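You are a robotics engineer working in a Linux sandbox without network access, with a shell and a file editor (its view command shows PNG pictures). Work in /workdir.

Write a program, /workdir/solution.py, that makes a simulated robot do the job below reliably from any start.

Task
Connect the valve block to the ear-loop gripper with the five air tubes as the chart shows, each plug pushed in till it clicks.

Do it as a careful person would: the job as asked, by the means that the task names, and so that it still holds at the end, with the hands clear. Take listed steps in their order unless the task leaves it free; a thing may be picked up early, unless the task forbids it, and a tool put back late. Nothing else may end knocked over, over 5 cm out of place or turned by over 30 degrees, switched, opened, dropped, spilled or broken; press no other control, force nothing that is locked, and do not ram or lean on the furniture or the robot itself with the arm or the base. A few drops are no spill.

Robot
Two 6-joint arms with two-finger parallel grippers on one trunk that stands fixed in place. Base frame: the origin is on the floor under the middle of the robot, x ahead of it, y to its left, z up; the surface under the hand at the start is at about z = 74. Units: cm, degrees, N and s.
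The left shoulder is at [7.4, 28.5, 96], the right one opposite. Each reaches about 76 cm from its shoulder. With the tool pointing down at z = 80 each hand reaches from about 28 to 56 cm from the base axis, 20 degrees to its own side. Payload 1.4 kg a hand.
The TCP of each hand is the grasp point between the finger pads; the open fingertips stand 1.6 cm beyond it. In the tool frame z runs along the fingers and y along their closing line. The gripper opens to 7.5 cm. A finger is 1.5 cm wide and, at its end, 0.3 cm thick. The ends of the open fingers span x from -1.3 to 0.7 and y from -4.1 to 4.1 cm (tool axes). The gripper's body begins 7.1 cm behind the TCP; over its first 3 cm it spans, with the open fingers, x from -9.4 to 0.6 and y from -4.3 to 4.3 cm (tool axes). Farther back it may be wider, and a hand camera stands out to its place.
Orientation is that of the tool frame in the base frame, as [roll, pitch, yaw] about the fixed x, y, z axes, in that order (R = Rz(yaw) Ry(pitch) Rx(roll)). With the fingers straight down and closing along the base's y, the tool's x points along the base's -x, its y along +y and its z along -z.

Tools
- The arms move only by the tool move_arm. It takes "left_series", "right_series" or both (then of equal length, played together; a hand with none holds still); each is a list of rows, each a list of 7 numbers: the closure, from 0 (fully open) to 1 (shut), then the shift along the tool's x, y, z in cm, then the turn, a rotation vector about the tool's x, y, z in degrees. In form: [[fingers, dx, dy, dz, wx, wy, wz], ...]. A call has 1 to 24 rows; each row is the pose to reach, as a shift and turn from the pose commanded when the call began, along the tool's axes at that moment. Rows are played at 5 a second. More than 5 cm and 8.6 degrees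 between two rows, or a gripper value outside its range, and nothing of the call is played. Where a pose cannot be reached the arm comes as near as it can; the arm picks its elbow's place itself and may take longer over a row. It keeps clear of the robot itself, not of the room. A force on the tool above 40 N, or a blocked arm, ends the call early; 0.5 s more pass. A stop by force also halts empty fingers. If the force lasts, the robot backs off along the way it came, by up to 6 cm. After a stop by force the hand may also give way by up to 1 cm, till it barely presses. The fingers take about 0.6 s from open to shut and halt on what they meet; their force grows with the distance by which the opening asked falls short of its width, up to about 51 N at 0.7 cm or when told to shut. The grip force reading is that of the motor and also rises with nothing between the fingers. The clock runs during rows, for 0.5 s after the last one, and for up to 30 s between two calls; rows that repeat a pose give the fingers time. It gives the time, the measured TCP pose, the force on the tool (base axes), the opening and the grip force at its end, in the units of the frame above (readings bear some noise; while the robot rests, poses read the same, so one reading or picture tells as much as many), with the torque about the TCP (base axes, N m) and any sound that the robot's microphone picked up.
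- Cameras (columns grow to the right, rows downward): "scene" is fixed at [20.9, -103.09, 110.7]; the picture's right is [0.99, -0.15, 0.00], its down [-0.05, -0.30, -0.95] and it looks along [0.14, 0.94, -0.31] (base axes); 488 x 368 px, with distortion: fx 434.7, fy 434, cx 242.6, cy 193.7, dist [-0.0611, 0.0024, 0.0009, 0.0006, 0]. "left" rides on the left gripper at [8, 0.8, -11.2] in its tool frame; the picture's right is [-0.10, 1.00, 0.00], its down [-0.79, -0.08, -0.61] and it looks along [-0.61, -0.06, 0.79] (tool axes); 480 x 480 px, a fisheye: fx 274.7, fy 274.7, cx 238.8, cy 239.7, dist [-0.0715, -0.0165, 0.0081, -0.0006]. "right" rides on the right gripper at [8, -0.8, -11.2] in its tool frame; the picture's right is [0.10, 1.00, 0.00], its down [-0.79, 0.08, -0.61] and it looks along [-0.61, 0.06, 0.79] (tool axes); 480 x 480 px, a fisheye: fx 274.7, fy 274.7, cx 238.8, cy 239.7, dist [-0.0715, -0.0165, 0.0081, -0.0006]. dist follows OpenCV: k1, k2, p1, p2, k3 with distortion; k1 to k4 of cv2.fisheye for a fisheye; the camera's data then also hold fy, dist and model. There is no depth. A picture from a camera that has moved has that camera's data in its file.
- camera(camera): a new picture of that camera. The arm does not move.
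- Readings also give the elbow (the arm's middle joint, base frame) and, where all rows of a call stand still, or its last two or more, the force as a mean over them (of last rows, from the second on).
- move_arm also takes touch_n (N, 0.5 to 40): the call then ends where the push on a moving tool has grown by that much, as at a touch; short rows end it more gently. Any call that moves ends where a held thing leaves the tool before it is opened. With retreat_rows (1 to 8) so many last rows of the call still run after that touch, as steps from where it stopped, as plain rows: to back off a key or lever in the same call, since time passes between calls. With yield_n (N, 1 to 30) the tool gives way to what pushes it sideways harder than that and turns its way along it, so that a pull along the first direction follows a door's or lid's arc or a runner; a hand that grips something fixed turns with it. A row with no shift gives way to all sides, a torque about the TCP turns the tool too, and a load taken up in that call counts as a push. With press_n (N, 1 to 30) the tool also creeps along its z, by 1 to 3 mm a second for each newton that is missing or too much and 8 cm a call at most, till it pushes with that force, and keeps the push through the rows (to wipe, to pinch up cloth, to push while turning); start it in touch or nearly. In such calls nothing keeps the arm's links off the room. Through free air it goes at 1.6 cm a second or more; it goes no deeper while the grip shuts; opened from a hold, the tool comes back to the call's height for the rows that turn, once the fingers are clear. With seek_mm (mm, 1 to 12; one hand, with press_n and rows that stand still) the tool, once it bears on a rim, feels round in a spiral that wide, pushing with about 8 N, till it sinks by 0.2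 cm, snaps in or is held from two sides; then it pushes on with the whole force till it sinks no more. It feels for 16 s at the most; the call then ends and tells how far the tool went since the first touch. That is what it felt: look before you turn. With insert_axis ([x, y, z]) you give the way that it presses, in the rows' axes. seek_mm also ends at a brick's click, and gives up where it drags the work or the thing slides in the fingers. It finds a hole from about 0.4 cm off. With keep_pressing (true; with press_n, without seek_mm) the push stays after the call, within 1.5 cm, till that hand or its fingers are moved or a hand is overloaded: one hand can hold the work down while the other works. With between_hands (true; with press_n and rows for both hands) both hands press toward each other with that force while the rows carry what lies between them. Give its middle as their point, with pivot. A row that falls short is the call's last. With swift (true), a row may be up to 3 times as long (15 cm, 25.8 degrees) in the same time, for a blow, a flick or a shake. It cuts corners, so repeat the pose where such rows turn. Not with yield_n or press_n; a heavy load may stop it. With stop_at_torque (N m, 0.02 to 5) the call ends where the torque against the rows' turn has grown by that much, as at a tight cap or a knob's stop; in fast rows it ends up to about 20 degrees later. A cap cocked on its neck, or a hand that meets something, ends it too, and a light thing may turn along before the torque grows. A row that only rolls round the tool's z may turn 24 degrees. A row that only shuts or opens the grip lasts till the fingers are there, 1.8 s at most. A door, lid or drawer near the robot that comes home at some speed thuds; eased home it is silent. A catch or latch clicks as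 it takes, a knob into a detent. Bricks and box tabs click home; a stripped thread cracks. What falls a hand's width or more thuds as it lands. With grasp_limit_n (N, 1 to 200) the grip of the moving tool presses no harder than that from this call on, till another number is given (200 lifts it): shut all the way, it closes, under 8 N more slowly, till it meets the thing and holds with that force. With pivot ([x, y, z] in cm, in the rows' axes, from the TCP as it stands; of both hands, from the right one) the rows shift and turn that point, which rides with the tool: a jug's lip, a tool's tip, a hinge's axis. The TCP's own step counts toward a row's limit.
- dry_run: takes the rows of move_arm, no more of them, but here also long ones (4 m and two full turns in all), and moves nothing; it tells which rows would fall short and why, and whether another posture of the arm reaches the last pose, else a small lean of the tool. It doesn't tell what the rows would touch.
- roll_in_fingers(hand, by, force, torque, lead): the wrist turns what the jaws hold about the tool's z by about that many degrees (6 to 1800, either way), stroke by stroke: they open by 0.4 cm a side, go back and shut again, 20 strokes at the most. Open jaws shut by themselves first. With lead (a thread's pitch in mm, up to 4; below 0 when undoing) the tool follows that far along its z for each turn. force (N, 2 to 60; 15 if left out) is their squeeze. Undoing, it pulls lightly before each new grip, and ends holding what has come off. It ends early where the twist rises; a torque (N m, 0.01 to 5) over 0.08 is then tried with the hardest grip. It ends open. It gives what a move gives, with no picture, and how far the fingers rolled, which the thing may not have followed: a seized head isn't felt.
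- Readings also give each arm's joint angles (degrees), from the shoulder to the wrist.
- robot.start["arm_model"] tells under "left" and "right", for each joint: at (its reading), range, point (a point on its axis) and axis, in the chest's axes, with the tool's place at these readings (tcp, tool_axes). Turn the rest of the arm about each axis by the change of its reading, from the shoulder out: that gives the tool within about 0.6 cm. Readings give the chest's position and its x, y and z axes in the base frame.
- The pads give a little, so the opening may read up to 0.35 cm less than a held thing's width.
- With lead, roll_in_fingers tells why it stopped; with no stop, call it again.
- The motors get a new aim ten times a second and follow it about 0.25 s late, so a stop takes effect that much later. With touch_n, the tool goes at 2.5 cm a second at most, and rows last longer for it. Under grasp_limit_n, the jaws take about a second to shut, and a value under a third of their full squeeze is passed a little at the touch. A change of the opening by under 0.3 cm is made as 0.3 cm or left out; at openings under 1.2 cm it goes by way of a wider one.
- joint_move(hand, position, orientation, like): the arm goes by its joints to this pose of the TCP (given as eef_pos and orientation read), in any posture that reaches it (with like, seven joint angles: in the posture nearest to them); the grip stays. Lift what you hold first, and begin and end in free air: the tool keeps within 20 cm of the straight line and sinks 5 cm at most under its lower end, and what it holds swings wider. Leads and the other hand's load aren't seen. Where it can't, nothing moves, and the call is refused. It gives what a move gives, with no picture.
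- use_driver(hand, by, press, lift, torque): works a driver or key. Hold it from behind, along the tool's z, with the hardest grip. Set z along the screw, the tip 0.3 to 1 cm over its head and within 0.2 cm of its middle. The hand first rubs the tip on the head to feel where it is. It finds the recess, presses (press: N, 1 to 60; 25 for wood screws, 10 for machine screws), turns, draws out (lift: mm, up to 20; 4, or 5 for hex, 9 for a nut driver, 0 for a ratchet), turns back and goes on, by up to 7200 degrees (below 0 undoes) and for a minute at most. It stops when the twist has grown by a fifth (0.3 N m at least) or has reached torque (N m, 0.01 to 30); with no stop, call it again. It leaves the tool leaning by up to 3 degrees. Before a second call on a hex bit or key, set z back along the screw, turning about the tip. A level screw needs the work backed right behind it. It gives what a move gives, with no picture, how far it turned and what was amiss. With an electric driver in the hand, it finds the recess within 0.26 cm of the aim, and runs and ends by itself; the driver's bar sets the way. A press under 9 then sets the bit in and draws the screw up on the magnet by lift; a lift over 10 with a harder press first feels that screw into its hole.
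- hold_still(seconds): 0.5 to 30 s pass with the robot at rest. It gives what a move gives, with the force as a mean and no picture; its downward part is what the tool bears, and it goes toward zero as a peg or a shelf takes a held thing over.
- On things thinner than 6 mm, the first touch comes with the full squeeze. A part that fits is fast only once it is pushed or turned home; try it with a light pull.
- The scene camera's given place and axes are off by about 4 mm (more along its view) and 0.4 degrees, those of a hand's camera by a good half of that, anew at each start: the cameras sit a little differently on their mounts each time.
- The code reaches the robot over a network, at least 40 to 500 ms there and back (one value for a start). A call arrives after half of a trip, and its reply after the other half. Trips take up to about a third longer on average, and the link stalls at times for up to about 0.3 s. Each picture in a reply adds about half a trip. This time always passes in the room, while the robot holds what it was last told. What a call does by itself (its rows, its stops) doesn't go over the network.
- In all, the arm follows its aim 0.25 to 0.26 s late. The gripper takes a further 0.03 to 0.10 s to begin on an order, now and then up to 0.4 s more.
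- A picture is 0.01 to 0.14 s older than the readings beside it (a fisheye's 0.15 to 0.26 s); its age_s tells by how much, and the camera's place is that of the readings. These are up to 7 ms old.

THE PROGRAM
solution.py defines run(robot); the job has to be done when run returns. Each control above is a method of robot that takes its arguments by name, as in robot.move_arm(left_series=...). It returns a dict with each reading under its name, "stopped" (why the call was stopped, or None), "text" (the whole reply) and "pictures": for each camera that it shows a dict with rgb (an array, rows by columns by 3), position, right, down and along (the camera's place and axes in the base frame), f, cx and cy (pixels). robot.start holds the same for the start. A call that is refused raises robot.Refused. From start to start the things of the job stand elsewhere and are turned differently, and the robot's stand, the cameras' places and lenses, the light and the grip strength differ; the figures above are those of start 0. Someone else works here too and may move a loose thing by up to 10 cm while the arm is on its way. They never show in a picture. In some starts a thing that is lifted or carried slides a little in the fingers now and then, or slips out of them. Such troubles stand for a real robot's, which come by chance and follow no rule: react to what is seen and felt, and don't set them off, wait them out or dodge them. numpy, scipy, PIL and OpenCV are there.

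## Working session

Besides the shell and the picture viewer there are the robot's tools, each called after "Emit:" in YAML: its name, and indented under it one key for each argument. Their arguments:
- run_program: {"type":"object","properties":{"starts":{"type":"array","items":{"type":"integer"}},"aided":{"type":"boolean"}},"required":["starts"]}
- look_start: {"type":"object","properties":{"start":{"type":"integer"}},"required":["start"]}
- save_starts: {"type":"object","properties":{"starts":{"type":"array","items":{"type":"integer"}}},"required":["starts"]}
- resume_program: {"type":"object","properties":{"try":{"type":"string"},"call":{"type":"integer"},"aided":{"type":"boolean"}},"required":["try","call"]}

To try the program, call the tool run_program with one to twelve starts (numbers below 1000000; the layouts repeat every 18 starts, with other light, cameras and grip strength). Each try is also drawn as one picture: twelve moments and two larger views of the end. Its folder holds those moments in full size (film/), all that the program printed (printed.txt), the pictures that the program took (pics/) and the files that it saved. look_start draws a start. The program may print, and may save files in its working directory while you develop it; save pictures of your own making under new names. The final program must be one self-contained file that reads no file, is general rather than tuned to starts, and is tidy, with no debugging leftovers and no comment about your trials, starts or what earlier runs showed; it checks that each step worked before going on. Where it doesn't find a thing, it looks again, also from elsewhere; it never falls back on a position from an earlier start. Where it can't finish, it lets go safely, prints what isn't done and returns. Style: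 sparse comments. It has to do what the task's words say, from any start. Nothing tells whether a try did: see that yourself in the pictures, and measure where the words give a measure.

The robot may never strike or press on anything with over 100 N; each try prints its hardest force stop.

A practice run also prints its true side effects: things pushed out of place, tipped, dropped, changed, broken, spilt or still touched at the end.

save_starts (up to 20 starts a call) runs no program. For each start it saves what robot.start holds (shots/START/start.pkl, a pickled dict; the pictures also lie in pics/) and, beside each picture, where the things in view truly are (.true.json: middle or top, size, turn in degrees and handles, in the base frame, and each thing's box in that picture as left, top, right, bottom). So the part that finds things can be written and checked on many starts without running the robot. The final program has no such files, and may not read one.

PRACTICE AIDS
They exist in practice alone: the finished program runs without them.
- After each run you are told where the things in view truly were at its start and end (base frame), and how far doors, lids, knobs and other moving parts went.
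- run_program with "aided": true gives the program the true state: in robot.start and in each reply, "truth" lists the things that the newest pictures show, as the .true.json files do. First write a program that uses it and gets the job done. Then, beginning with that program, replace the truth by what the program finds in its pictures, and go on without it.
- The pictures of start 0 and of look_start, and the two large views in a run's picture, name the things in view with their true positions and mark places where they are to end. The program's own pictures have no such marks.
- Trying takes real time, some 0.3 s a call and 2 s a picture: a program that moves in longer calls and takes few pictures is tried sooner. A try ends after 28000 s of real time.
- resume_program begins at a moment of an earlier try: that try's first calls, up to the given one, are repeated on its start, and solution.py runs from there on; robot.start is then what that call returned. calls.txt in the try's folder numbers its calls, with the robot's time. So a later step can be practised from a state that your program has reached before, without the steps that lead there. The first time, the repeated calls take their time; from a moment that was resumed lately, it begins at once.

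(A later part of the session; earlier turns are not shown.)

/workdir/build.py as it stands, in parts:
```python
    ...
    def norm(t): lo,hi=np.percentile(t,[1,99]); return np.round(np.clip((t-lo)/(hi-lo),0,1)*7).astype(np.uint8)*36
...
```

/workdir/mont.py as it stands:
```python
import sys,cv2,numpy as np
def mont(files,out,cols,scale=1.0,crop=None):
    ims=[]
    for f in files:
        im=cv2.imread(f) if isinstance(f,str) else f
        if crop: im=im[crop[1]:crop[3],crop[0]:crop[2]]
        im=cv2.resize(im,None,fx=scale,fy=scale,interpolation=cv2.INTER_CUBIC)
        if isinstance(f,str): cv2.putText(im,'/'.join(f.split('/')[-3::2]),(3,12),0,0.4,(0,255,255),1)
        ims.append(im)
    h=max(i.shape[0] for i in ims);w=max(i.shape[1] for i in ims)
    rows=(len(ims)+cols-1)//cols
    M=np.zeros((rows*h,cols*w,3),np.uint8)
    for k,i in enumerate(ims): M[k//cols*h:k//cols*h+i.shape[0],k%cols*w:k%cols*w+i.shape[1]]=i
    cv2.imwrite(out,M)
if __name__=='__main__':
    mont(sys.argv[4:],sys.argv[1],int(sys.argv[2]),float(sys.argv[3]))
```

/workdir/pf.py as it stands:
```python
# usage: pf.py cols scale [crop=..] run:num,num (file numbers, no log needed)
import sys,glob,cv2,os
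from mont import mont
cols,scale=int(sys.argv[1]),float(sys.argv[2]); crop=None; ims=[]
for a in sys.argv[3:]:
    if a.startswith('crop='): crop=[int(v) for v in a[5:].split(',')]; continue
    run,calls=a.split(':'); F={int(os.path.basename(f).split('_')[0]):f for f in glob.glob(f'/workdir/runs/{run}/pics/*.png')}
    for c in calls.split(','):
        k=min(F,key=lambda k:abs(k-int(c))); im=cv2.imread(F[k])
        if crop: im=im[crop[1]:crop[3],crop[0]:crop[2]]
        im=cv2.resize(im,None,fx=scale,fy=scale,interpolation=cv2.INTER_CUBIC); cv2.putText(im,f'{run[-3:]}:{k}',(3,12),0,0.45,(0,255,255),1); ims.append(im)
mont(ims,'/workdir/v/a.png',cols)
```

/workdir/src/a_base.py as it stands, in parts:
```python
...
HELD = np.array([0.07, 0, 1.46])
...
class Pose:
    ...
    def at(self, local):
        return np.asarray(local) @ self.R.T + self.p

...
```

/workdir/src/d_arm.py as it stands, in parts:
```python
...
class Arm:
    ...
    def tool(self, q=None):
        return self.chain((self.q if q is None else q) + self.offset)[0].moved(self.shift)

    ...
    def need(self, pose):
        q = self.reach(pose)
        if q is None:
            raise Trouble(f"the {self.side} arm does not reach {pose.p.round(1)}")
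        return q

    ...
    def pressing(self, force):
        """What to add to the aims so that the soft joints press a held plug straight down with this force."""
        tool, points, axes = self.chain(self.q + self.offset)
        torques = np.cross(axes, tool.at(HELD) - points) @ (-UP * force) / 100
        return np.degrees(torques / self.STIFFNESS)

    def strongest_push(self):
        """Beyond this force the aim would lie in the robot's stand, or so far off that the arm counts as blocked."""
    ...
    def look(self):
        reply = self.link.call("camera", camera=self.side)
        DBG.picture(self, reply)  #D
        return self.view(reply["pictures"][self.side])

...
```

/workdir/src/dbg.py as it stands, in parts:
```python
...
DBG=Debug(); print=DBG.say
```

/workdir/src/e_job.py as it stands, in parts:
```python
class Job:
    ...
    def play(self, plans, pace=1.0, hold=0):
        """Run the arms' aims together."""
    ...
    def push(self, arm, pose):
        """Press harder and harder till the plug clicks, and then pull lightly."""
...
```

```bash
cd /workdir && python3 pf.py 3 1.6 crop=40,60,440,330 034_start300:498,501,509 034_start304:404,407,413 034_start307:484,487,494 && sed -n 362,378p runs/027_start138/log.txt | cut -c1-220; sed -n 5,22p runs/028_start139/log.txt | cut -c1-220
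```

```text
[509]    glide 1.5 [ 0.12 -0.08] 0.9 err [ 0.16 -0.2 ] gap -0.16 true [25.6, -28.3, 74.8] -170.0 90
[511]    glide -0.3 [-0.07 -0.01] 0.92 err [ 0.01 -0.08] gap 0.2 true [25.6, -28.3, 74.8] -170.0 90
[512]    width 1.28 [-0.01 -0.06 -0.09] (-9, 35.0, 0) 3.7
[514]    held [0.03 0.03] 0.93
[516]    tip [-1.38  0.03  4.53] held [0.02 0.03] 0.92 w 1.28 m 16 true [42.9, -20.7, 84.7] 59.0 1
[516]    held [0.02 0.03] 0.92
[518]    tip [ 0.27 -0.22  0.67] held [0.03 0.09] 0.89 w 1.28 m 16 true [44.5, -20.9, 80.9] 58.0 0
[519]    aim 0.25 0.1
[520]    tip [ 0.3  -0.03 -0.55] held [0.01 0.05] 0.89 w 1.28 m 16 true [44.5, -20.7, 79.6] 58.0 1
[520]    misfit 0.0 expected 0.3 usual -0.06
[520]    seat 35.0
[521]    push 16 of 16 [-0.54 -0.17 -0.44]
[522]    !! None ['heard: snap']
[523]    tip [ 0.32 -0.03 -1.34] held [0.1  0.04] 0.9 w 1.25 m 13 true [44.5, -20.7, 78.9] 59.0 0
[526]    rises {'yellow': 0.12} ['[44.5, -20.7, 78.9] 59.0 0']
[529] survey gre(36 -29 326)
[529] == green right at [ 35.78 -29.2 ] 326.0  t=762.1 real=1845
[180]    choose right (-9.0, 35.0, 0.0, 3.7) 0.23 (0.0, None) [0.4, 2.0, 0.4, 2.0, 2.0, 0.4, 0.0, 0.4, 0.0]
[182]    glide 1.5 [-0.18 -0.05] 0.9 err [-0.23  0.09] gap -0.11 true [36.2, -25.8, 74.8] 179.0 90
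[184]    glide -0.5 [0.03 0.08] 0.94 err [-0.02  0.06] gap 0.39 true [36.3, -25.8, 74.8] -1.0 90
[185]    width 1.27 [-0.2  -0.1  -0.15] (-9, 35.0, 0) 3.7
[187]    held [-0.12  0.04] 0.93
[189]    tip [-1.2  -0.28  4.71] held [-0.12 -0.03] 0.85 w 1.27 m 17 true [48.2, -8.3, 84.9] -179.0 2
[189]    held [-0.12 -0.03] 0.85
[191]    tip [-0.05  0.    0.65] held [-0.18 -0.05] 0.73 w 1.27 m 14 true [49.3, -8.1, 80.8] -179.0 1
[192]    aim 0.2 0.1
[193]    tip [ 0.26 -0.02 -0.8 ] held [-0.18  0.  ] 0.64 w 1.27 m 14 true [49.6, -8.2, 79.4] -179.0 2
[193]    misfit 0.08 expected 0.18 usual 0.0
[193]    seat 35.0
[194]    !! None ['heard: snap']
[194]    push 15 of 22 [-0.48 -0.17 -0.41]
[196]    tip [ 0.28 -0.02 -1.31] held [0.05 0.17] 0.54 w 1.27 m 12 true [49.5, -8.1, 78.9] -179.0 1
[199]    rises {'red': nan} ['[49.5, -8.1, 78.9] -179.0 1']
[201]    rises {'red': nan} ['[49.5, -8.1, 78.9] -179.0 1']
[203]    rises {'red': 0.16} ['[49.5, -8.1, 78.9] -179.0 1']
```

View /workdir/v/a.png

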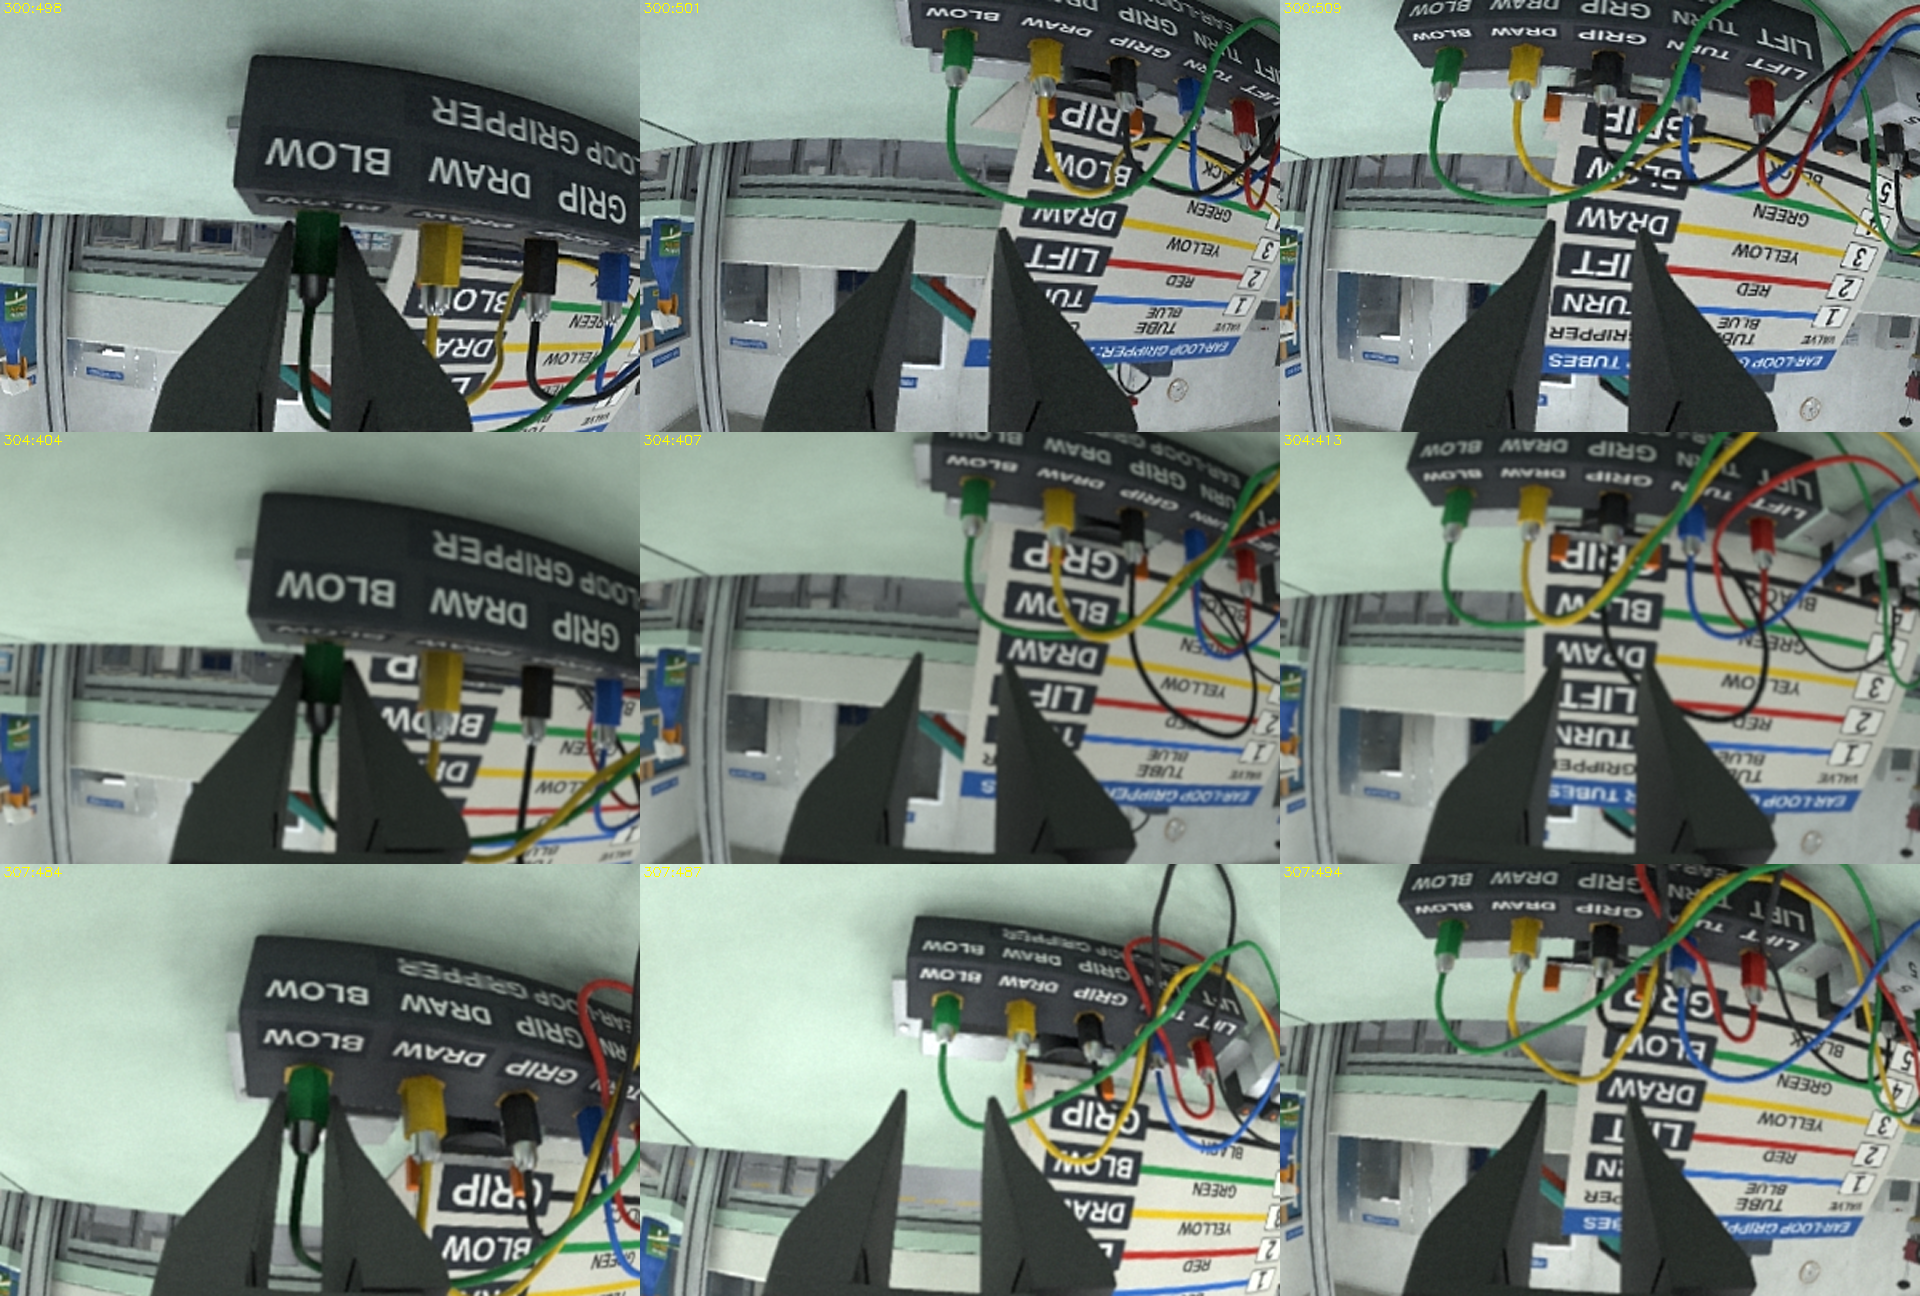

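```bash
cd /workdir && sed -n 1,130p src/e_job.py && cat > x_push.py <<'E'
def _z(arm):
    v = arm.look()
    T = [t for t in DBG.things if t['name'].endswith('plug')]
    p = v.tool.at(HELD)
    t = min(T, key=lambda t: np.linalg.norm(np.array(t['centre']) - p))
    return f"{t['centre'][2]}/{t['tilt']}/{p[2]:.2f}"
def _push(self, arm, pose):
    home, limit = arm.need(pose) + arm.sag, arm.strongest_push()
    aims = [home]
    with suppress(Stop):
        for force in [*range(15, limit - 1, 5), limit]:
            self.play({arm: aims + [home + arm.pressing(force)]}, 0.5, 2)
            aims = []
            print("   push", force, "of", limit, arm.tool().p - arm.tool(home).p)
            if self.clicked:
                break
    clicked = self.clicked
    zs = [_z(arm)] if clicked else []
    self.play({arm: [home - arm.pressing(2.5 * clicked)]}, 0.8, 1)
    if self.clicked and not clicked:
        return self.push(arm, pose)
    if self.clicked:
        zs.append(_z(arm))
        with suppress(Stop):
            self.play({arm: [home + arm.pressing(min(force, 12))]}, 0.5, 2)
        zs.append(_z(arm))
        self.play({arm: [home]}, 0.8, 1)
        zs.append(_z(arm))
        print("   STAGES", force, zs)
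Job.push = _push
E
python3 build.py x_push.py
```

```text
class Job:
    SLAB = Box(Pose(np.zeros(3), np.eye(3)), np.array([-20, -43, STAND_FOOT]), np.array([STAND, 43, 86]))

    def __init__(self, robot):
        self.link = Link(robot)
        self.arms = [Arm(self.link, "left", Block("valve")), Arm(self.link, "right", Block("gripper"))]
        self.reset()  #D
    def reset(self):  #D
        self.seated, self.laid = set(), set()
        self.rounds, self.tidied, self.failures = Counter(), Counter(), Counter()
        self.staged, self.detours, self.retaken = Counter(), Counter(), Counter()
        self.edge = STAND
        self.views, self.loose, self.missed, self.busy = [], [], [], []
        self.leashes = {colour: [] for colour in COLOURS}
        self.holding = None

    # ---- moving

    def play(self, plans, pace=1.0, hold=0):
        """Run the arms' aims together."""
        series = {arm: arm.steps(aims, pace) for arm, aims in plans.items()}
        count = max(map(len, series.values())) + hold
        for first in range(0, count, 24):
            part = {arm: (aims + aims[-1:] * count)[first:min(first + 24, count)] for arm, aims in series.items()}
            reply = self.link.call("move_arm", **{f"{arm.side}_series": arm.rows(aims) for arm, aims in part.items()})
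            DBG.move(reply)  #D
            stopped = reply["stopped"] or "would meet" in reply["text"] and "the robot is in its own way"
            for arm, aims in part.items():
                arm.note(reply)
                arm.aim = arm.q if stopped else aims[-1]
            if stopped:
                raise Stop(f"a move was stopped: {stopped}")

    def boxes(self, margin=0.0):
        return [box for arm in self.arms if arm.block.pose for box in arm.block.boxes(margin)]

    def distance(self, points):
        """How far these points keep from the blocks, the chart and the robot's stand."""
        return min(np.maximum(low - pose.local(points), pose.local(points) - high).max(-1).min()
                   for pose, low, high, _ in self.boxes() + [self.SLAB])

    def clearance(self, tool, width=WIDE):
        """The same for the hand, whose body also has to clear the table."""
        hand = hand_points(width)
        points = tool.at(hand)
        return min(self.distance(points), points[hand[:, 2] < -5, 2].min() - TABLE)

    def follow(self, paths, pace=1.0):
        ways = {arm: path[-1] - ([arm.q] + path)[-2] for arm, path in paths.items()}
        self.play({arm: arm.lead(path) for arm, path in paths.items()}, pace)
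        for arm, path in paths.items():
            miss = np.linalg.norm(arm.tool().p - arm.tool(path[-1]).p)
            DBG.lag(arm, path[-1])  #D
            if miss < 3 or not self.holding:
                arm.learn_sag(ways[arm])
            if miss > 3:
                raise Trouble(f"the {arm.side} hand fell short by {miss:.1f} cm")

    def go(self, arm, *poses):
        self.follow({arm: [arm.need(pose) for pose in poses]}, 0.7)

    def route(self, arm, pose):
        """A joint path to this pose, over as much extra height as keeps the hand clear, or else by the perch."""
        goal, here = arm.need(pose), arm.tool()
        room = min(2.5, self.clearance(here), self.clearance(pose)) - 0.3
        floor = min(here.p[2], pose.p[2], TABLE + 8) - 0.5
        rises = ((0, 0), (4, 0), (0, 4), (4, 4), (9, 4), (4, 9), (9, 9), (14, 14))
        for via, (first, last) in itertools.product(([], [self.perch(arm)]), rises):
            stops = [here.moved(UP * first)] * (first > 0) + via + [pose.moved(UP * last)] * (last > 0)
            path = [arm.reach(stop) for stop in stops] + [goal]
            if all(q is not None for q in path):
                tools = (arm.tool(q) for a, b in zip([arm.q] + path, path) for q in np.linspace(a, b, 10))
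                if all(self.clearance(tool) > room and tool.p[2] > floor for tool in tools):
                    return path
        raise Trouble(f"no clear way for the {arm.side} hand")

    def travel(self, goals):
        """Take the hands to these poses. A hand that has none gets out of the way first."""
        for idle in (arm for arm in self.arms if arm not in goals):
            places = [p for arm, pose in goals.items() for p in (pose.p, arm.tool().p)]
            rest = self.perch(idle, outwards=12 * any(abs(p[1] - self.perch(idle).p[1]) < 22 for p in places))
            if np.linalg.norm(idle.tool().p - rest.p) > 3:
                self.follow({idle: self.route(idle, rest)})
        self.follow({arm: self.route(arm, pose) for arm, pose in goals.items()})

    def grip(self, arm, width):
        if width == 0:
            self.busy = [arm]
        arm.open_to(width)
        self.play({arm: [arm.aim]}, hold=3)

    def release(self, arm):
        self.holding = None
        self.grip(arm, NARROW)

    @staticmethod
    def perch(arm, ahead=0, outwards=0, up=0, tilt=0):
        return Pose(np.array([34. + ahead, -6 + (28 + outwards) * arm.sign, 99 + up]), tool_turn(180, -tilt))

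    # ---- finding the blocks

    def prepare(self):
        """Find each block, and calibrate each arm and its camera on it."""
        views = {arm: [arm.view(self.link.start["pictures"][arm.side])] for arm in self.arms}
        for shift in ([0, 0, 0], [-5, 5, 2], [3, -5, 0], [-4, 11, 4], [-4, -11, 4]):
            self.travel({arm: Pose(np.array([41, -9.5 + 14 * arm.sign, 94]) + shift, tool_turn(180, -25))
                         for arm in self.arms})
            for arm in self.arms:
                views[arm].append(arm.look())
                pose = None if arm.block.pose else arm.block.search(views[arm][-1])
                if pose:
                    arm.sight(views[arm][-1], pose)
                    arm.block.pose = pose
                    arm.calibrate_joints()
            if all(arm.block.pose for arm in self.arms):
                break
        else:
            raise Trouble("a block was not found")
        for place, swing, tilt in (([-5, 0, 10], 0, -55), ([-6, 4, 11], -25, -35)):
            self.travel({arm: Pose(arm.block.pose.at(np.multiply(place, [1, arm.sign, 1])),
                                   tool_turn(arm.block.pose.yaw + 180 + swing * arm.sign, tilt)) for arm in self.arms})
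            for arm in self.arms:
                view = arm.look()
                views[arm].append(view)
                pose = arm.block.locate(view, arm.block.pose, 8) or arm.block.search(view)
                if pose:
                    arm.sight(view, pose)
                    arm.calibrate_joints()
        self.travel({arm: self.perch(arm, -4, 0, -6, -6) for arm in self.arms})
        for arm in self.arms:
94443 6434
```

Emit:
run_program:
  starts: [300,304,307,306,309,301]
  aided: true

```text
start 300: the program ran to its end; ended at 785 s after 566 calls; force stops 1, the hardest at 44 N; side effects: none; picture: runs/035_start300/film.png
truly, at the start (base frame, cm): blue air tube middle [23.3, -4.8, 74.3]; blue plug middle [23.7, 24.0, 74.7], turned 0.0 degrees; blue plug middle [23.0, -33.5, 74.7], turned -1.0 degrees; red air tube middle [28.9, 5.4, 74.3]; red plug middle [27.5, 34.1, 74.7], turned 3.0 degrees; red plug middle [30.6, -23.4, 74.7], turned 3.0 degrees; yellow air tube middle [18.1, 1.9, 74.3]; yellow plug middle [19.5, 30.7, 74.7], turned -3.0 degrees; yellow plug middle [16.8, -26.8, 74.7], turned -3.0 degrees; green air tube middle [34.1, 1.5, 74.3]; green plug middle [31.7, 30.2, 74.7], turned 5.0 degrees; green plug middle [36.5, -27.2, 74.7], turned 5.0 degrees; black air tube middle [31.5, -12.2, 74.4]; black plug middle [22.5, 14.7, 74.7], turned 26.0 degrees; black plug middle [36.4, -40.5, 74.7], turned 9.0 degrees; tube chart middle [68.2, 0.1, 87.3], turned -100.0 degrees
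truly, at the end (base frame, cm): blue air tube middle [39.9, 4.1, 80.1]; blue plug middle [44.5, 18.9, 78.7], turned 18.0 degrees; blue plug middle [44.5, -12.3, 78.7], turned 152.0 degrees; red air tube middle [38.0, 4.1, 80.4]; red plug middle [44.5, 14.7, 78.7], turned 29.0 degrees; red plug middle [44.5, -8.1, 78.7], turned -158.0 degrees; yellow air tube middle [39.3, -5.1, 80.4]; yellow plug middle [44.5, 10.5, 78.7], turned 28.0 degrees; yellow plug middle [44.5, -20.7, 78.7], turned -179.0 degrees; green air tube middle [41.9, -9.2, 81.4]; green plug middle [44.5, 6.3, 78.7], turned 28.0 degrees; green plug middle [44.5, -24.9, 78.7], turned -170.0 degrees; black air tube middle [43.1, 0.1, 81.4]; black plug middle [44.5, 2.1, 78.7], turned 38.0 degrees; black plug middle [44.5, -16.5, 78.7], turned 148.0 degrees; tube chart middle [68.2, 0.1, 87.3], turned -100.0 degrees
[120] Trying again: the grip on the yellow plug reads 0.0 cm
[138] Trying again: the grip on the yellow plug reads 2.29 cm
[175] Trying again: a move was stopped: stopped in row 1 (left hand): the force on the tool passed its limit at 44 N (the readings are from after the stop); the commanded pose is now the measured one
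[566] SUM seated 10 t=784.1 real=1883

start 304: the program ran to its end; ended at 1043 s after 738 calls; force stops 0; side effects: none; picture: runs/035_start304/film.png
truly, at the start (base frame, cm): blue air tube middle [23.6, -10.7, 74.4]; blue plug middle [24.3, 17.7, 74.7], turned 6.0 degrees; blue plug middle [20.7, -38.7, 74.7], turned 9.0 degrees; red air tube middle [31.5, -20.0, 74.3]; red plug middle [31.5, 8.8, 74.7], turned 0.0 degrees; red plug middle [31.5, -48.8, 74.7], turned 0.0 degrees; yellow air tube middle [24.0, -28.1, 74.3]; yellow plug middle [19.3, 0.1, 74.7], turned 3.0 degrees; yellow plug middle [29.3, -56.2, 74.7], turned 2.0 degrees; green air tube middle [38.2, -12.2, 74.3]; green plug middle [38.3, 16.6, 74.7], turned 0.0 degrees; green plug middle [38.2, -41.0, 74.7], turned 0.0 degrees; black air tube middle [26.5, -21.4, 74.4]; black plug middle [26.9, 7.3, 74.7], turned -1.0 degrees; black plug middle [25.3, -49.9, 74.7], turned 8.0 degrees; tube chart middle [65.6, -16.3, 87.3], turned -88.0 degrees
truly, at the end (base frame, cm): blue air tube middle [39.2, -12.4, 79.5]; blue plug middle [44.5, 3.9, 78.7], turned 32.0 degrees; blue plug middle [44.5, -27.3, 78.7], turned -180.0 degrees; red air tube middle [42.5, -17.1, 80.3]; red plug middle [44.5, -0.3, 78.7], turned 29.0 degrees; red plug middle [44.5, -23.1, 78.7], turned -120.0 degrees; yellow air tube middle [40.4, -19.5, 81.0]; yellow plug middle [44.5, -4.5, 78.8], turned 14.0 degrees; yellow plug middle [44.5, -35.7, 78.7], turned 152.0 degrees; green air tube middle [43.0, -24.2, 81.3]; green plug middle [44.5, -8.7, 78.7], turned 29.0 degrees; green plug middle [44.5, -39.9, 78.8], turned -150.0 degrees; black air tube middle [49.0, -22.9, 80.8]; black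 plug middle [44.5, -12.9, 78.7], turned 31.0 degrees; black plug middle [44.5, -31.5, 78.7], turned -180.0 degrees; tube chart middle [65.6, -16.3, 87.3], turned -88.0 degrees
[48] Trying again: the fingers missed the red tube
[317] Trying again: the red plug jams in its port
[425] Trying again: the red plug does not find its port
[738] SUM seated 10 t=1042.2 real=3215

start 307: the program ran to its end; ended at 509 s after 408 calls; force stops 0; side effects: none; picture: runs/035_start307/film.png
truly, at the start (base frame, cm): blue air tube middle [24.0, -15.1, 74.3]; blue plug middle [23.8, 13.7, 74.7], turned 0.0 degrees; blue plug middle [24.2, -43.9, 74.7], turned 0.0 degrees; red air tube middle [31.8, -13.1, 74.4]; red plug middle [32.1, 15.6, 74.7], turned 0.0 degrees; red plug middle [28.7, -41.6, 74.7], turned -17.0 degrees; yellow air tube middle [26.8, -4.8, 74.3]; yellow plug middle [24.1, 23.9, 74.7], turned 5.0 degrees; yellow plug middle [29.5, -33.5, 74.7], turned 5.0 degrees; green air tube middle [36.8, -5.7, 74.3]; green plug middle [39.4, 23.0, 74.7], turned -5.0 degrees; green plug middle [34.2, -34.4, 74.7], turned -5.0 degrees; black air tube middle [30.2, -20.3, 74.3]; black plug middle [28.9, 8.3, 74.7], turned 5.0 degrees; black plug middle [33.2, -48.8, 74.7], turned 4.0 degrees; tube chart middle [67.8, -6.3, 87.3], turned -94.0 degrees
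truly, at the end (base frame, cm): blue air tube middle [39.8, -6.0, 80.3]; blue plug middle [44.5, 8.9, 78.7], turned 30.0 degrees; blue plug middle [44.5, -22.3, 78.7], turned 150.0 degrees; red air tube middle [47.9, -11.7, 80.7]; red plug middle [44.5, 4.7, 78.7], turned 29.0 degrees; red plug middle [44.5, -18.1, 78.7], turned 148.0 degrees; yellow air tube middle [40.9, -14.5, 80.6]; yellow plug middle [44.5, 0.5, 78.7], turned 30.0 degrees; yellow plug middle [44.5, -30.7, 78.7], turned -179.0 degrees; green air tube middle [44.0, -15.6, 82.7]; green plug middle [44.5, -3.7, 78.7], turned 29.0 degrees; green plug middle [44.5, -34.9, 78.8], turned -141.0 degrees; black air tube middle [42.0, -19.8, 80.1]; black plug middle [44.5, -7.9, 78.7], turned 31.0 degrees; black plug middle [44.5, -26.5, 78.7], turned 148.0 degrees
[408] SUM seated 10 t=508.5 real=1449

start 306: the program ran to its end; ended at 758 s after 501 calls; force stops 0; side effects: none; picture: runs/035_start306/film.png
truly, at the start (base frame, cm): blue air tube middle [29.8, -10.8, 74.3]; blue plug middle [31.1, 17.9, 74.7], turned -3.0 degrees; blue plug middle [28.6, -39.6, 74.7], turned -4.0 degrees; red air tube middle [37.6, -7.2, 74.3]; red plug middle [40.7, 21.5, 74.7], turned -6.0 degrees; red plug middle [34.6, -35.8, 74.7], turned -6.0 degrees; yellow air tube middle [26.9, -24.8, 74.3]; yellow plug middle [24.7, 3.9, 74.7], turned 5.0 degrees; yellow plug middle [29.2, -53.5, 74.7], turned 4.0 degrees; green air tube middle [40.6, -19.3, 74.3]; green plug middle [42.0, 9.4, 74.7], turned -9.0 degrees; green plug middle [41.0, -48.1, 74.7], turned 1.0 degrees; black air tube middle [39.1, -25.7, 74.3]; black plug middle [39.6, 3.1, 74.7], turned -4.0 degrees; black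 plug middle [39.3, -54.5, 74.7], turned 0.0 degrees
truly, at the end (base frame, cm): blue air tube middle [44.8, -11.1, 80.2]; blue plug middle [49.5, 3.9, 78.7], turned 29.0 degrees; blue plug middle [49.5, -27.3, 78.7], turned 154.0 degrees; red air tube middle [47.4, -15.1, 79.7]; red plug middle [49.5, -0.3, 78.7], turned 25.0 degrees; red plug middle [49.5, -23.1, 78.7], turned 149.0 degrees; yellow air tube middle [45.2, -19.4, 80.4]; yellow plug middle [49.5, -4.5, 78.7], turned 28.0 degrees; yellow plug middle [49.5, -35.7, 78.7], turned 138.0 degrees; green air tube middle [47.0, -24.0, 81.3]; green plug middle [49.5, -8.7, 78.7], turned 30.0 degrees; green plug middle [49.5, -39.9, 78.7], turned 154.0 degrees; black air tube middle [59.0, -23.9, 82.2]; black plug middle [49.5, -12.9, 78.7], turned 28.0 degrees; black plug middle [49.5, -31.5, 78.7], turned 180.0 degrees
[28] Trying again: the fingers missed the red tube
[501] SUM seated 10 t=757.5 real=1842

start 309: the program ran to its end; ended at 557 s after 416 calls; force stops 0; side effects: none; picture: runs/035_start309/film.png
truly, at the start (base frame, cm): blue air tube middle [34.3, -1.8, 74.3]; blue plug middle [34.1, 27.0, 74.7], turned 0.0 degrees; blue plug middle [34.6, -30.6, 74.7], turned 0.0 degrees; red air tube middle [41.8, -9.9, 74.3]; red plug middle [40.7, 18.8, 74.7], turned 6.0 degrees; red plug middle [41.5, -38.8, 74.7], turned -1.0 degrees; yellow air tube middle [29.3, -0.7, 74.3]; yellow plug middle [29.3, 28.1, 74.7], turned 0.0 degrees; yellow plug middle [29.2, -29.5, 74.7], turned 0.0 degrees; green air tube middle [43.5, -2.6, 74.3]; green plug middle [42.1, 26.2, 74.7], turned -1.0 degrees; green plug middle [44.4, -31.4, 74.7], turned 0.0 degrees; black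 air tube middle [40.9, 3.8, 74.3]; black plug middle [43.3, 32.5, 74.7], turned -3.0 degrees; black plug middle [38.6, -24.9, 74.7], turned -5.0 degrees
truly, at the end (base frame, cm): blue air tube middle [52.1, -2.0, 82.0]; blue plug middle [54.5, 13.9, 78.7], turned 30.0 degrees; blue plug middle [54.5, -17.3, 78.7], turned 121.0 degrees; red air tube middle [50.5, -3.6, 79.8]; red plug middle [54.5, 9.7, 78.7], turned 30.0 degrees; red plug middle [54.5, -13.1, 78.7], turned 118.0 degrees; yellow air tube middle [49.8, -12.5, 81.0]; yellow plug middle [54.5, 5.5, 78.7], turned 32.0 degrees; yellow plug middle [54.5, -25.7, 78.7], turned 3.0 degrees; green air tube middle [52.6, -14.3, 81.7]; green plug middle [54.5, 1.3, 78.7], turned 22.0 degrees; green plug middle [54.5, -29.9, 78.7], turned -158.0 degrees; black air tube middle [50.8, -11.5, 79.8]; black plug middle [54.5, -2.9, 78.7], turned 30.0 degrees; black plug middle [54.5, -21.5, 78.7], turned -102.0 degrees
[416] SUM seated 10 t=557.1 real=1738

start 301: the program ran to its end; ended at 579 s after 430 calls; force stops 0; side effects: none; picture: runs/035_start301/film.png
truly, at the start (base frame, cm): blue air tube middle [25.0, 6.5, 74.3]; blue plug middle [22.5, 35.1, 74.7], turned 4.0 degrees; blue plug middle [32.4, -20.6, 74.7], turned 33.0 degrees; red air tube middle [37.4, 3.7, 74.3]; red plug middle [38.1, 32.5, 74.7], turned -1.0 degrees; red plug middle [36.7, -25.1, 74.7], turned -1.0 degrees; yellow air tube middle [26.4, -5.2, 74.3]; yellow plug middle [25.7, 23.5, 74.7], turned 1.0 degrees; yellow plug middle [27.0, -34.0, 74.7], turned 2.0 degrees; green air tube middle [41.0, -6.2, 74.3]; green plug middle [39.3, 22.6, 74.7], turned 3.0 degrees; green plug middle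 [42.7, -34.9, 74.7], turned 3.0 degrees; black air tube middle [32.5, -4.2, 74.3]; black plug middle [30.3, 24.6, 74.7], turned 4.0 degrees; black plug middle [34.8, -32.9, 74.7], turned 3.0 degrees
truly, at the end (base frame, cm): blue air tube middle [43.9, 3.9, 80.7]; blue plug middle [49.5, 18.9, 78.7], turned 29.0 degrees; blue plug middle [49.5, -12.3, 78.7], turned 152.0 degrees; red air tube middle [47.6, -0.9, 80.5]; red plug middle [49.5, 14.7, 78.7], turned 32.0 degrees; red plug middle [49.5, -8.1, 78.7], turned 157.0 degrees; yellow air tube middle [45.7, -6.3, 80.0]; yellow plug middle [49.5, 10.5, 78.7], turned 26.0 degrees; yellow plug middle [49.5, -20.7, 78.7], turned 150.0 degrees; green air tube middle [46.1, -8.3, 81.3]; green plug middle [49.5, 6.3, 78.7], turned 28.0 degrees; green plug middle [49.5, -24.9, 78.7], turned 120.0 degrees; black air tube middle [46.6, -9.1, 81.5]; black plug middle [49.5, 2.1, 78.7], turned 28.0 degrees; black plug middle [49.5, -16.5, 78.7], turned 146.0 degrees
[430] SUM seated 10 t=578.1 real=1517
```

```bash
cd /workdir && cp final_031.py solution.py && grep -h STAGES runs/035_start*/log.txt
```

```text
[71]    STAGES 20 ['78.7/1/77.89', '78.7/1/78.81', '78.7/1/78.34', '78.7/1/78.74']
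[103]    STAGES 15 ['78.7/2/78.44', '78.7/2/79.10', '78.7/2/78.66', '78.7/2/79.03']
[225]    STAGES 15 ['78.7/1/78.31', '78.7/1/78.96', '78.7/1/78.51', '78.7/1/78.93']
[274]    STAGES 15 ['78.7/2/78.34', '78.7/2/78.89', '78.7/2/78.43', '78.7/2/78.84']
[306]    STAGES 15 ['78.7/2/78.07', '78.7/2/78.71', '78.7/2/78.29', '78.7/2/78.70']
[357]    STAGES 15 ['78.7/2/78.12', '78.7/2/78.95', '78.7/2/78.35', '78.7/2/78.87']
[389]    STAGES 15 ['78.7/0/78.26', '78.7/0/79.11', '78.7/0/78.49', '78.7/0/79.05']
[476]    STAGES 15 ['78.7/2/78.38', '78.7/2/79.24', '78.7/2/78.65', '78.7/2/79.16']
[519]    STAGES 15 ['78.7/1/78.53', '78.7/0/79.38', '78.7/0/78.76', '78.7/0/79.27']
[551]    STAGES 16 ['78.7/1/78.23', '78.7/0/79.12', '78.7/0/78.39', '78.7/0/79.01']
[40]    STAGES 15 ['78.7/0/78.13', '78.7/0/78.85', '78.7/0/78.32', '78.7/0/78.77']
[92]    STAGES 20 ['78.7/0/77.77', '78.7/0/78.89', '78.7/0/78.35', '78.7/0/78.80']
[125]    STAGES 20 ['78.7/2/77.50', '78.7/1/78.75', '78.7/2/78.21', '78.7/1/78.68']
[160]    STAGES 21 ['78.7/0/77.45', '78.7/0/78.79', '78.7/0/78.27', '78.7/0/78.69']
[192]    STAGES 15 ['78.7/1/77.70', '78.7/1/78.52', '78.7/1/77.97', '78.7/1/78.46']
[241]    STAGES 15 ['78.7/0/78.28', '78.7/0/79.10', '78.7/0/78.55', '78.7/0/79.04']
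[311]    STAGES 15 ['78.7/1/78.08', '78.7/1/78.85', '78.7/1/78.36', '78.7/1/78.82']
[345]    STAGES 15 ['78.7/0/78.23', '78.7/0/79.00', '78.7/0/78.48', '78.7/0/78.94']
[377]    STAGES 15 ['78.7/1/78.12', '78.7/1/78.91', '78.7/1/78.37', '78.7/0/78.81']
[415]    STAGES 21 ['78.7/2/77.62', '78.7/2/78.95', '78.7/2/78.42', '78.7/2/78.85']
[113]    STAGES 15 ['78.7/0/78.20', '78.7/0/78.97', '78.7/0/78.35', '78.7/0/78.87']
[146]    STAGES 20 ['78.7/1/77.97', '78.7/1/79.00', '78.7/1/78.40', '78.7/1/78.92']
[195]    STAGES 15 ['78.8/1/78.43', '78.8/1/79.12', '78.8/1/78.56', '78.8/1/79.01']
[232]    STAGES 20 ['78.7/1/77.97', '78.7/1/78.93', '78.7/1/78.36', '78.7/1/78.84']
[264]    STAGES 15 ['78.7/2/78.13', '78.7/2/78.80', '78.7/2/78.29', '78.7/2/78.75']
[534]    STAGES 20 ['78.7/2/78.61', '78.7/2/79.25', '78.7/2/78.93', '78.7/2/79.19']
[581]    STAGES 15 ['78.7/1/78.05', '78.7/1/78.87', '78.7/1/78.29', '78.7/1/78.81']
[613]    STAGES 15 ['78.7/2/78.26', '78.7/2/79.10', '78.7/2/78.50', '78.7/2/79.02']
[658]    STAGES 20 ['78.7/1/78.59', '78.7/1/79.22', '78.7/1/78.90', '78.7/1/79.20']
[717]    STAGES 15 ['78.8/1/78.21', '78.8/1/79.03', '78.8/1/78.37', '78.8/1/78.94']
[76]    STAGES 15 ['78.7/2/78.27', '78.7/2/79.32', '78.7/1/78.51', '78.7/1/79.20']
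[120]    STAGES 15 ['78.7/1/78.05', '78.7/1/79.04', '78.7/1/78.22', '78.7/1/78.87']
[169]    STAGES 15 ['78.7/1/78.10', '78.7/0/79.09', '78.7/0/78.35', '78.7/0/78.97']
[201]    STAGES 15 ['78.7/1/78.34', '78.7/1/79.24', '78.7/1/78.48', '78.7/1/79.10']
[233]    STAGES 15 ['78.7/1/78.07', '78.7/0/78.88', '78.7/0/78.19', '78.7/0/78.77']
[328]    STAGES 20 ['78.7/1/78.60', '78.7/1/79.26', '78.7/1/78.92', '78.7/1/79.20']
[360]    STAGES 15 ['78.7/2/77.96', '78.7/1/78.76', '78.7/1/78.22', '78.7/1/78.72']
[401]    STAGES 15 ['78.7/1/78.66', '78.7/1/79.48', '78.7/1/78.89', '78.7/1/79.42']
[433]    STAGES 15 ['78.7/1/77.98', '78.7/1/78.85', '78.7/1/78.25', '78.7/1/78.73']
[482]    STAGES 15 ['78.7/0/78.16', '78.7/0/79.00', '78.7/0/78.40', '78.7/0/78.94']
[40]    STAGES 15 ['78.7/0/78.53', '78.7/0/79.18', '78.7/0/78.64', '78.7/0/79.10']
[74]    STAGES 15 ['78.7/1/78.49', '78.7/1/79.28', '78.7/1/78.73', '78.7/1/79.18']
[106]    STAGES 15 ['78.7/1/78.40', '78.7/0/79.03', '78.7/1/78.49', '78.7/0/78.95']
[139]    STAGES 20 ['78.7/1/77.98', '78.7/1/78.96', '78.7/1/78.47', '78.7/1/78.88']
[171]    STAGES 15 ['78.7/1/78.05', '78.7/1/78.76', '78.7/0/78.27', '78.7/0/78.68']
[239]    STAGES 15 ['78.7/1/78.26', '78.7/1/79.04', '78.7/1/78.51', '78.7/1/78.98']
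[271]    STAGES 16 ['78.7/0/78.28', '78.7/0/79.06', '78.7/0/78.53', '78.7/0/79.02']
[325]    STAGES 15 ['78.7/1/78.43', '78.7/1/79.23', '78.7/1/78.67', '78.7/1/79.15']
[359]    STAGES 15 ['78.7/1/78.31', '78.7/1/79.06', '78.7/1/78.42', '78.7/1/78.99']
[391]    STAGES 15 ['78.8/1/78.43', '78.8/1/79.18', '78.8/1/78.63', '78.8/1/79.10']
[40]    STAGES 15 ['78.7/1/78.24', '78.7/1/79.17', '78.7/1/78.42', '78.7/1/79.08']
[74]    STAGES 15 ['78.7/1/78.07', '78.7/0/79.08', '78.7/1/78.33', '78.7/0/78.96']
[107]    STAGES 21 ['78.7/1/77.36', '78.7/1/79.04', '78.7/1/78.31', '78.7/1/78.91']
[141]    STAGES 15 ['78.7/1/77.96', '78.7/0/78.99', '78.7/0/78.28', '78.7/0/78.86']
[173]    STAGES 15 ['78.7/1/78.09', '78.7/1/79.02', '78.7/1/78.35', '78.7/1/78.96']
[206]    STAGES 21 ['78.7/0/77.52', '78.7/0/79.08', '78.7/0/78.44', '78.7/0/79.00']
[238]    STAGES 15 ['78.7/1/78.03', '78.7/1/78.92', '78.7/1/78.33', '78.7/1/78.85']
[305]    STAGES 20 ['78.7/0/77.97', '78.7/0/79.04', '78.7/0/78.41', '78.7/0/78.95']
[361]    STAGES 15 ['78.7/1/78.41', '78.7/1/79.34', '78.7/1/78.54', '78.7/1/79.24']
[401]    STAGES 20 ['78.7/1/78.04', '78.7/0/79.07', '78.7/1/78.37', '78.7/0/78.99']
```

```bash
cd /workdir && cat > x_firm.py <<'E'
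def _z(arm):
    v = arm.look()
    T = [t for t in DBG.things if t['name'].endswith('plug')]
    p = v.tool.at(HELD)
    t = min(T, key=lambda t: np.linalg.norm(np.array(t['centre']) - p))
    return f"{t['name']} {t['centre'][2]}/{t['tilt']}/{p[2]:.2f}"
def body(job):
    arm = min(job.arms, key=lambda a: a.tool().p[2])
    arm.closure = 1.0
    arm.aim = home = arm.q + arm.sag
    limit = arm.strongest_push()
    out = [limit, _z(arm)]
    for force in [*range(15, limit - 1, 5), limit]:
        job.play({arm: [home + arm.pressing(force)]}, 0.5, 2)
        out += [force, _z(arm)]
    job.play({arm: [home]}, 0.8, 1)
    out.append(_z(arm))
    for force in (4, 7):
        job.play({arm: [home - arm.pressing(force)]}, 0.8, 3)
        out += [-force, _z(arm), job.link.clicks]
    builtins.print(out)
E
python3 res.py 035_start304 195 x_firm.py; sed -n 190,197p runs/035_start304/calls.txt; grep -n "^\[1[89][0-9]\]" runs/035_start304/log.txt | cut -c1-200
```

```text
100223 6434
state of call 172
190 262.4 s move_arm
191 262.5 s camera
192 264.8 s move_arm
193 264.9 s camera
194 266.6 s move_arm
195 266.8 s camera
196 267.0 s camera
197 268.8 s move_arm
114:[181]    held [0.08 0.03] 0.93
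115:[183]    tip [-1.27  0.1   4.72] held [0.07 0.01] 0.93 w 1.36 m 18 true [43.1, -4.4, 84.9] 15.0 2
116:[183]    held [0.07 0.01] 0.93
117:[185]    tip [0.19 0.   0.87] held [0.05 0.  ] 0.93 w 1.36 m 18 true [44.5, -4.5, 81.1] 16.0 1
118:[186]    aim 0.25 0.1
119:[187]    tip [ 0.27 -0.   -0.81] held [0.11 0.  ] 0.93 w 1.36 m 18 true [44.6, -4.5, 79.4] 15.0 2
120:[187]    misfit 0.01 expected 0.26 usual 0.0
121:[187]    seat 35.0
122:[188]    !! None ['heard: snap']
123:[188]    push 15 of 24 [-0.29  0.1  -0.38]
124:[195]    STAGES 15 ['78.8/1/78.43', '78.8/1/79.12', '78.8/1/78.56', '78.8/1/79.01']
125:[196]    tip [ 0.28  0.   -1.41] held [0.1  0.05] 0.92 w 1.36 m 15 true [44.5, -4.5, 78.8] 14.0 1
126:[199]    rises {'yellow': nan} ['[44.5, -4.5, 78.8] 14.0 1']
```

Emit:
resume_program:
  try: "035_start304"
  call: 195
  aided: true

```text
start 304: the program ran to its end; ended at 279 s after 13 calls; force stops 0; side effects: air yellow a is still touched; air yellow tube is still touched; picture: runs/036_start304/film.png
truly, at the start (base frame, cm): blue air tube middle [23.6, -10.7, 74.4]; blue plug middle [24.3, 17.7, 74.7], turned 6.0 degrees; blue plug middle [20.7, -38.7, 74.7], turned 9.0 degrees; red air tube middle [31.5, -20.0, 74.3]; red plug middle [31.5, 8.8, 74.7], turned 0.0 degrees; red plug middle [31.5, -48.8, 74.7], turned 0.0 degrees; yellow air tube middle [24.0, -28.1, 74.3]; yellow plug middle [19.3, 0.1, 74.7], turned 3.0 degrees; yellow plug middle [29.3, -56.2, 74.7], turned 2.0 degrees; green air tube middle [38.2, -12.2, 74.3]; green plug middle [38.3, 16.6, 74.7], turned 0.0 degrees; green plug middle [38.2, -41.0, 74.7], turned 0.0 degrees; black air tube middle [26.5, -21.4, 74.4]; black plug middle [26.9, 7.3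, 74.7], turned -1.0 degrees; black plug middle [25.3, -49.9, 74.7], turned 8.0 degrees; tube chart middle [65.6, -16.3, 87.3], turned -88.0 degrees
truly, at the end (base frame, cm): blue air tube middle [27.1, -11.1, 74.4]; blue plug middle [24.6, 17.3, 74.8], turned 8.0 degrees; blue plug middle [21.4, -37.9, 74.8], turned -39.0 degrees; red air tube middle [33.8, -4.6, 74.3]; red plug middle [32.0, -33.3, 74.8], turned -4.0 degrees; yellow air tube middle [36.2, -19.4, 78.4]; yellow plug middle [44.5, -4.5, 78.7], turned 12.0 degrees; yellow plug middle [27.3, -41.9, 74.8], turned 0.0 degrees; green air tube middle [42.3, -22.1, 79.8]; green plug middle [44.5, -8.7, 78.7], turned 29.0 degrees; green plug middle [38.0, -45.2, 74.7], turned 3.0 degrees; black air tube middle [37.9, -28.4, 79.3]; black plug middle [44.5, -12.9, 78.7], turned 30.0 degrees; black plug middle [24.0, -49.2, 74.8], turned 176.0 degrees; tube chart middle [65.6, -16.3, 87.3], turned -88.0 degrees
[24, 'yellow plug 78.8/1/79.01', 15, 'yellow plug 78.8/1/78.38', 20, 'yellow plug 78.7/0/78.02', 24, 'yellow plug 78.7/0/77.43', 'yellow plug 78.7/0/78.95', -4, 'yellow plug 78.7/0/79.06', 0, -7, 'yellow plug 78.7/0/79.13', 0]
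[208] SUM seated 2 t=278.5 real=466
```

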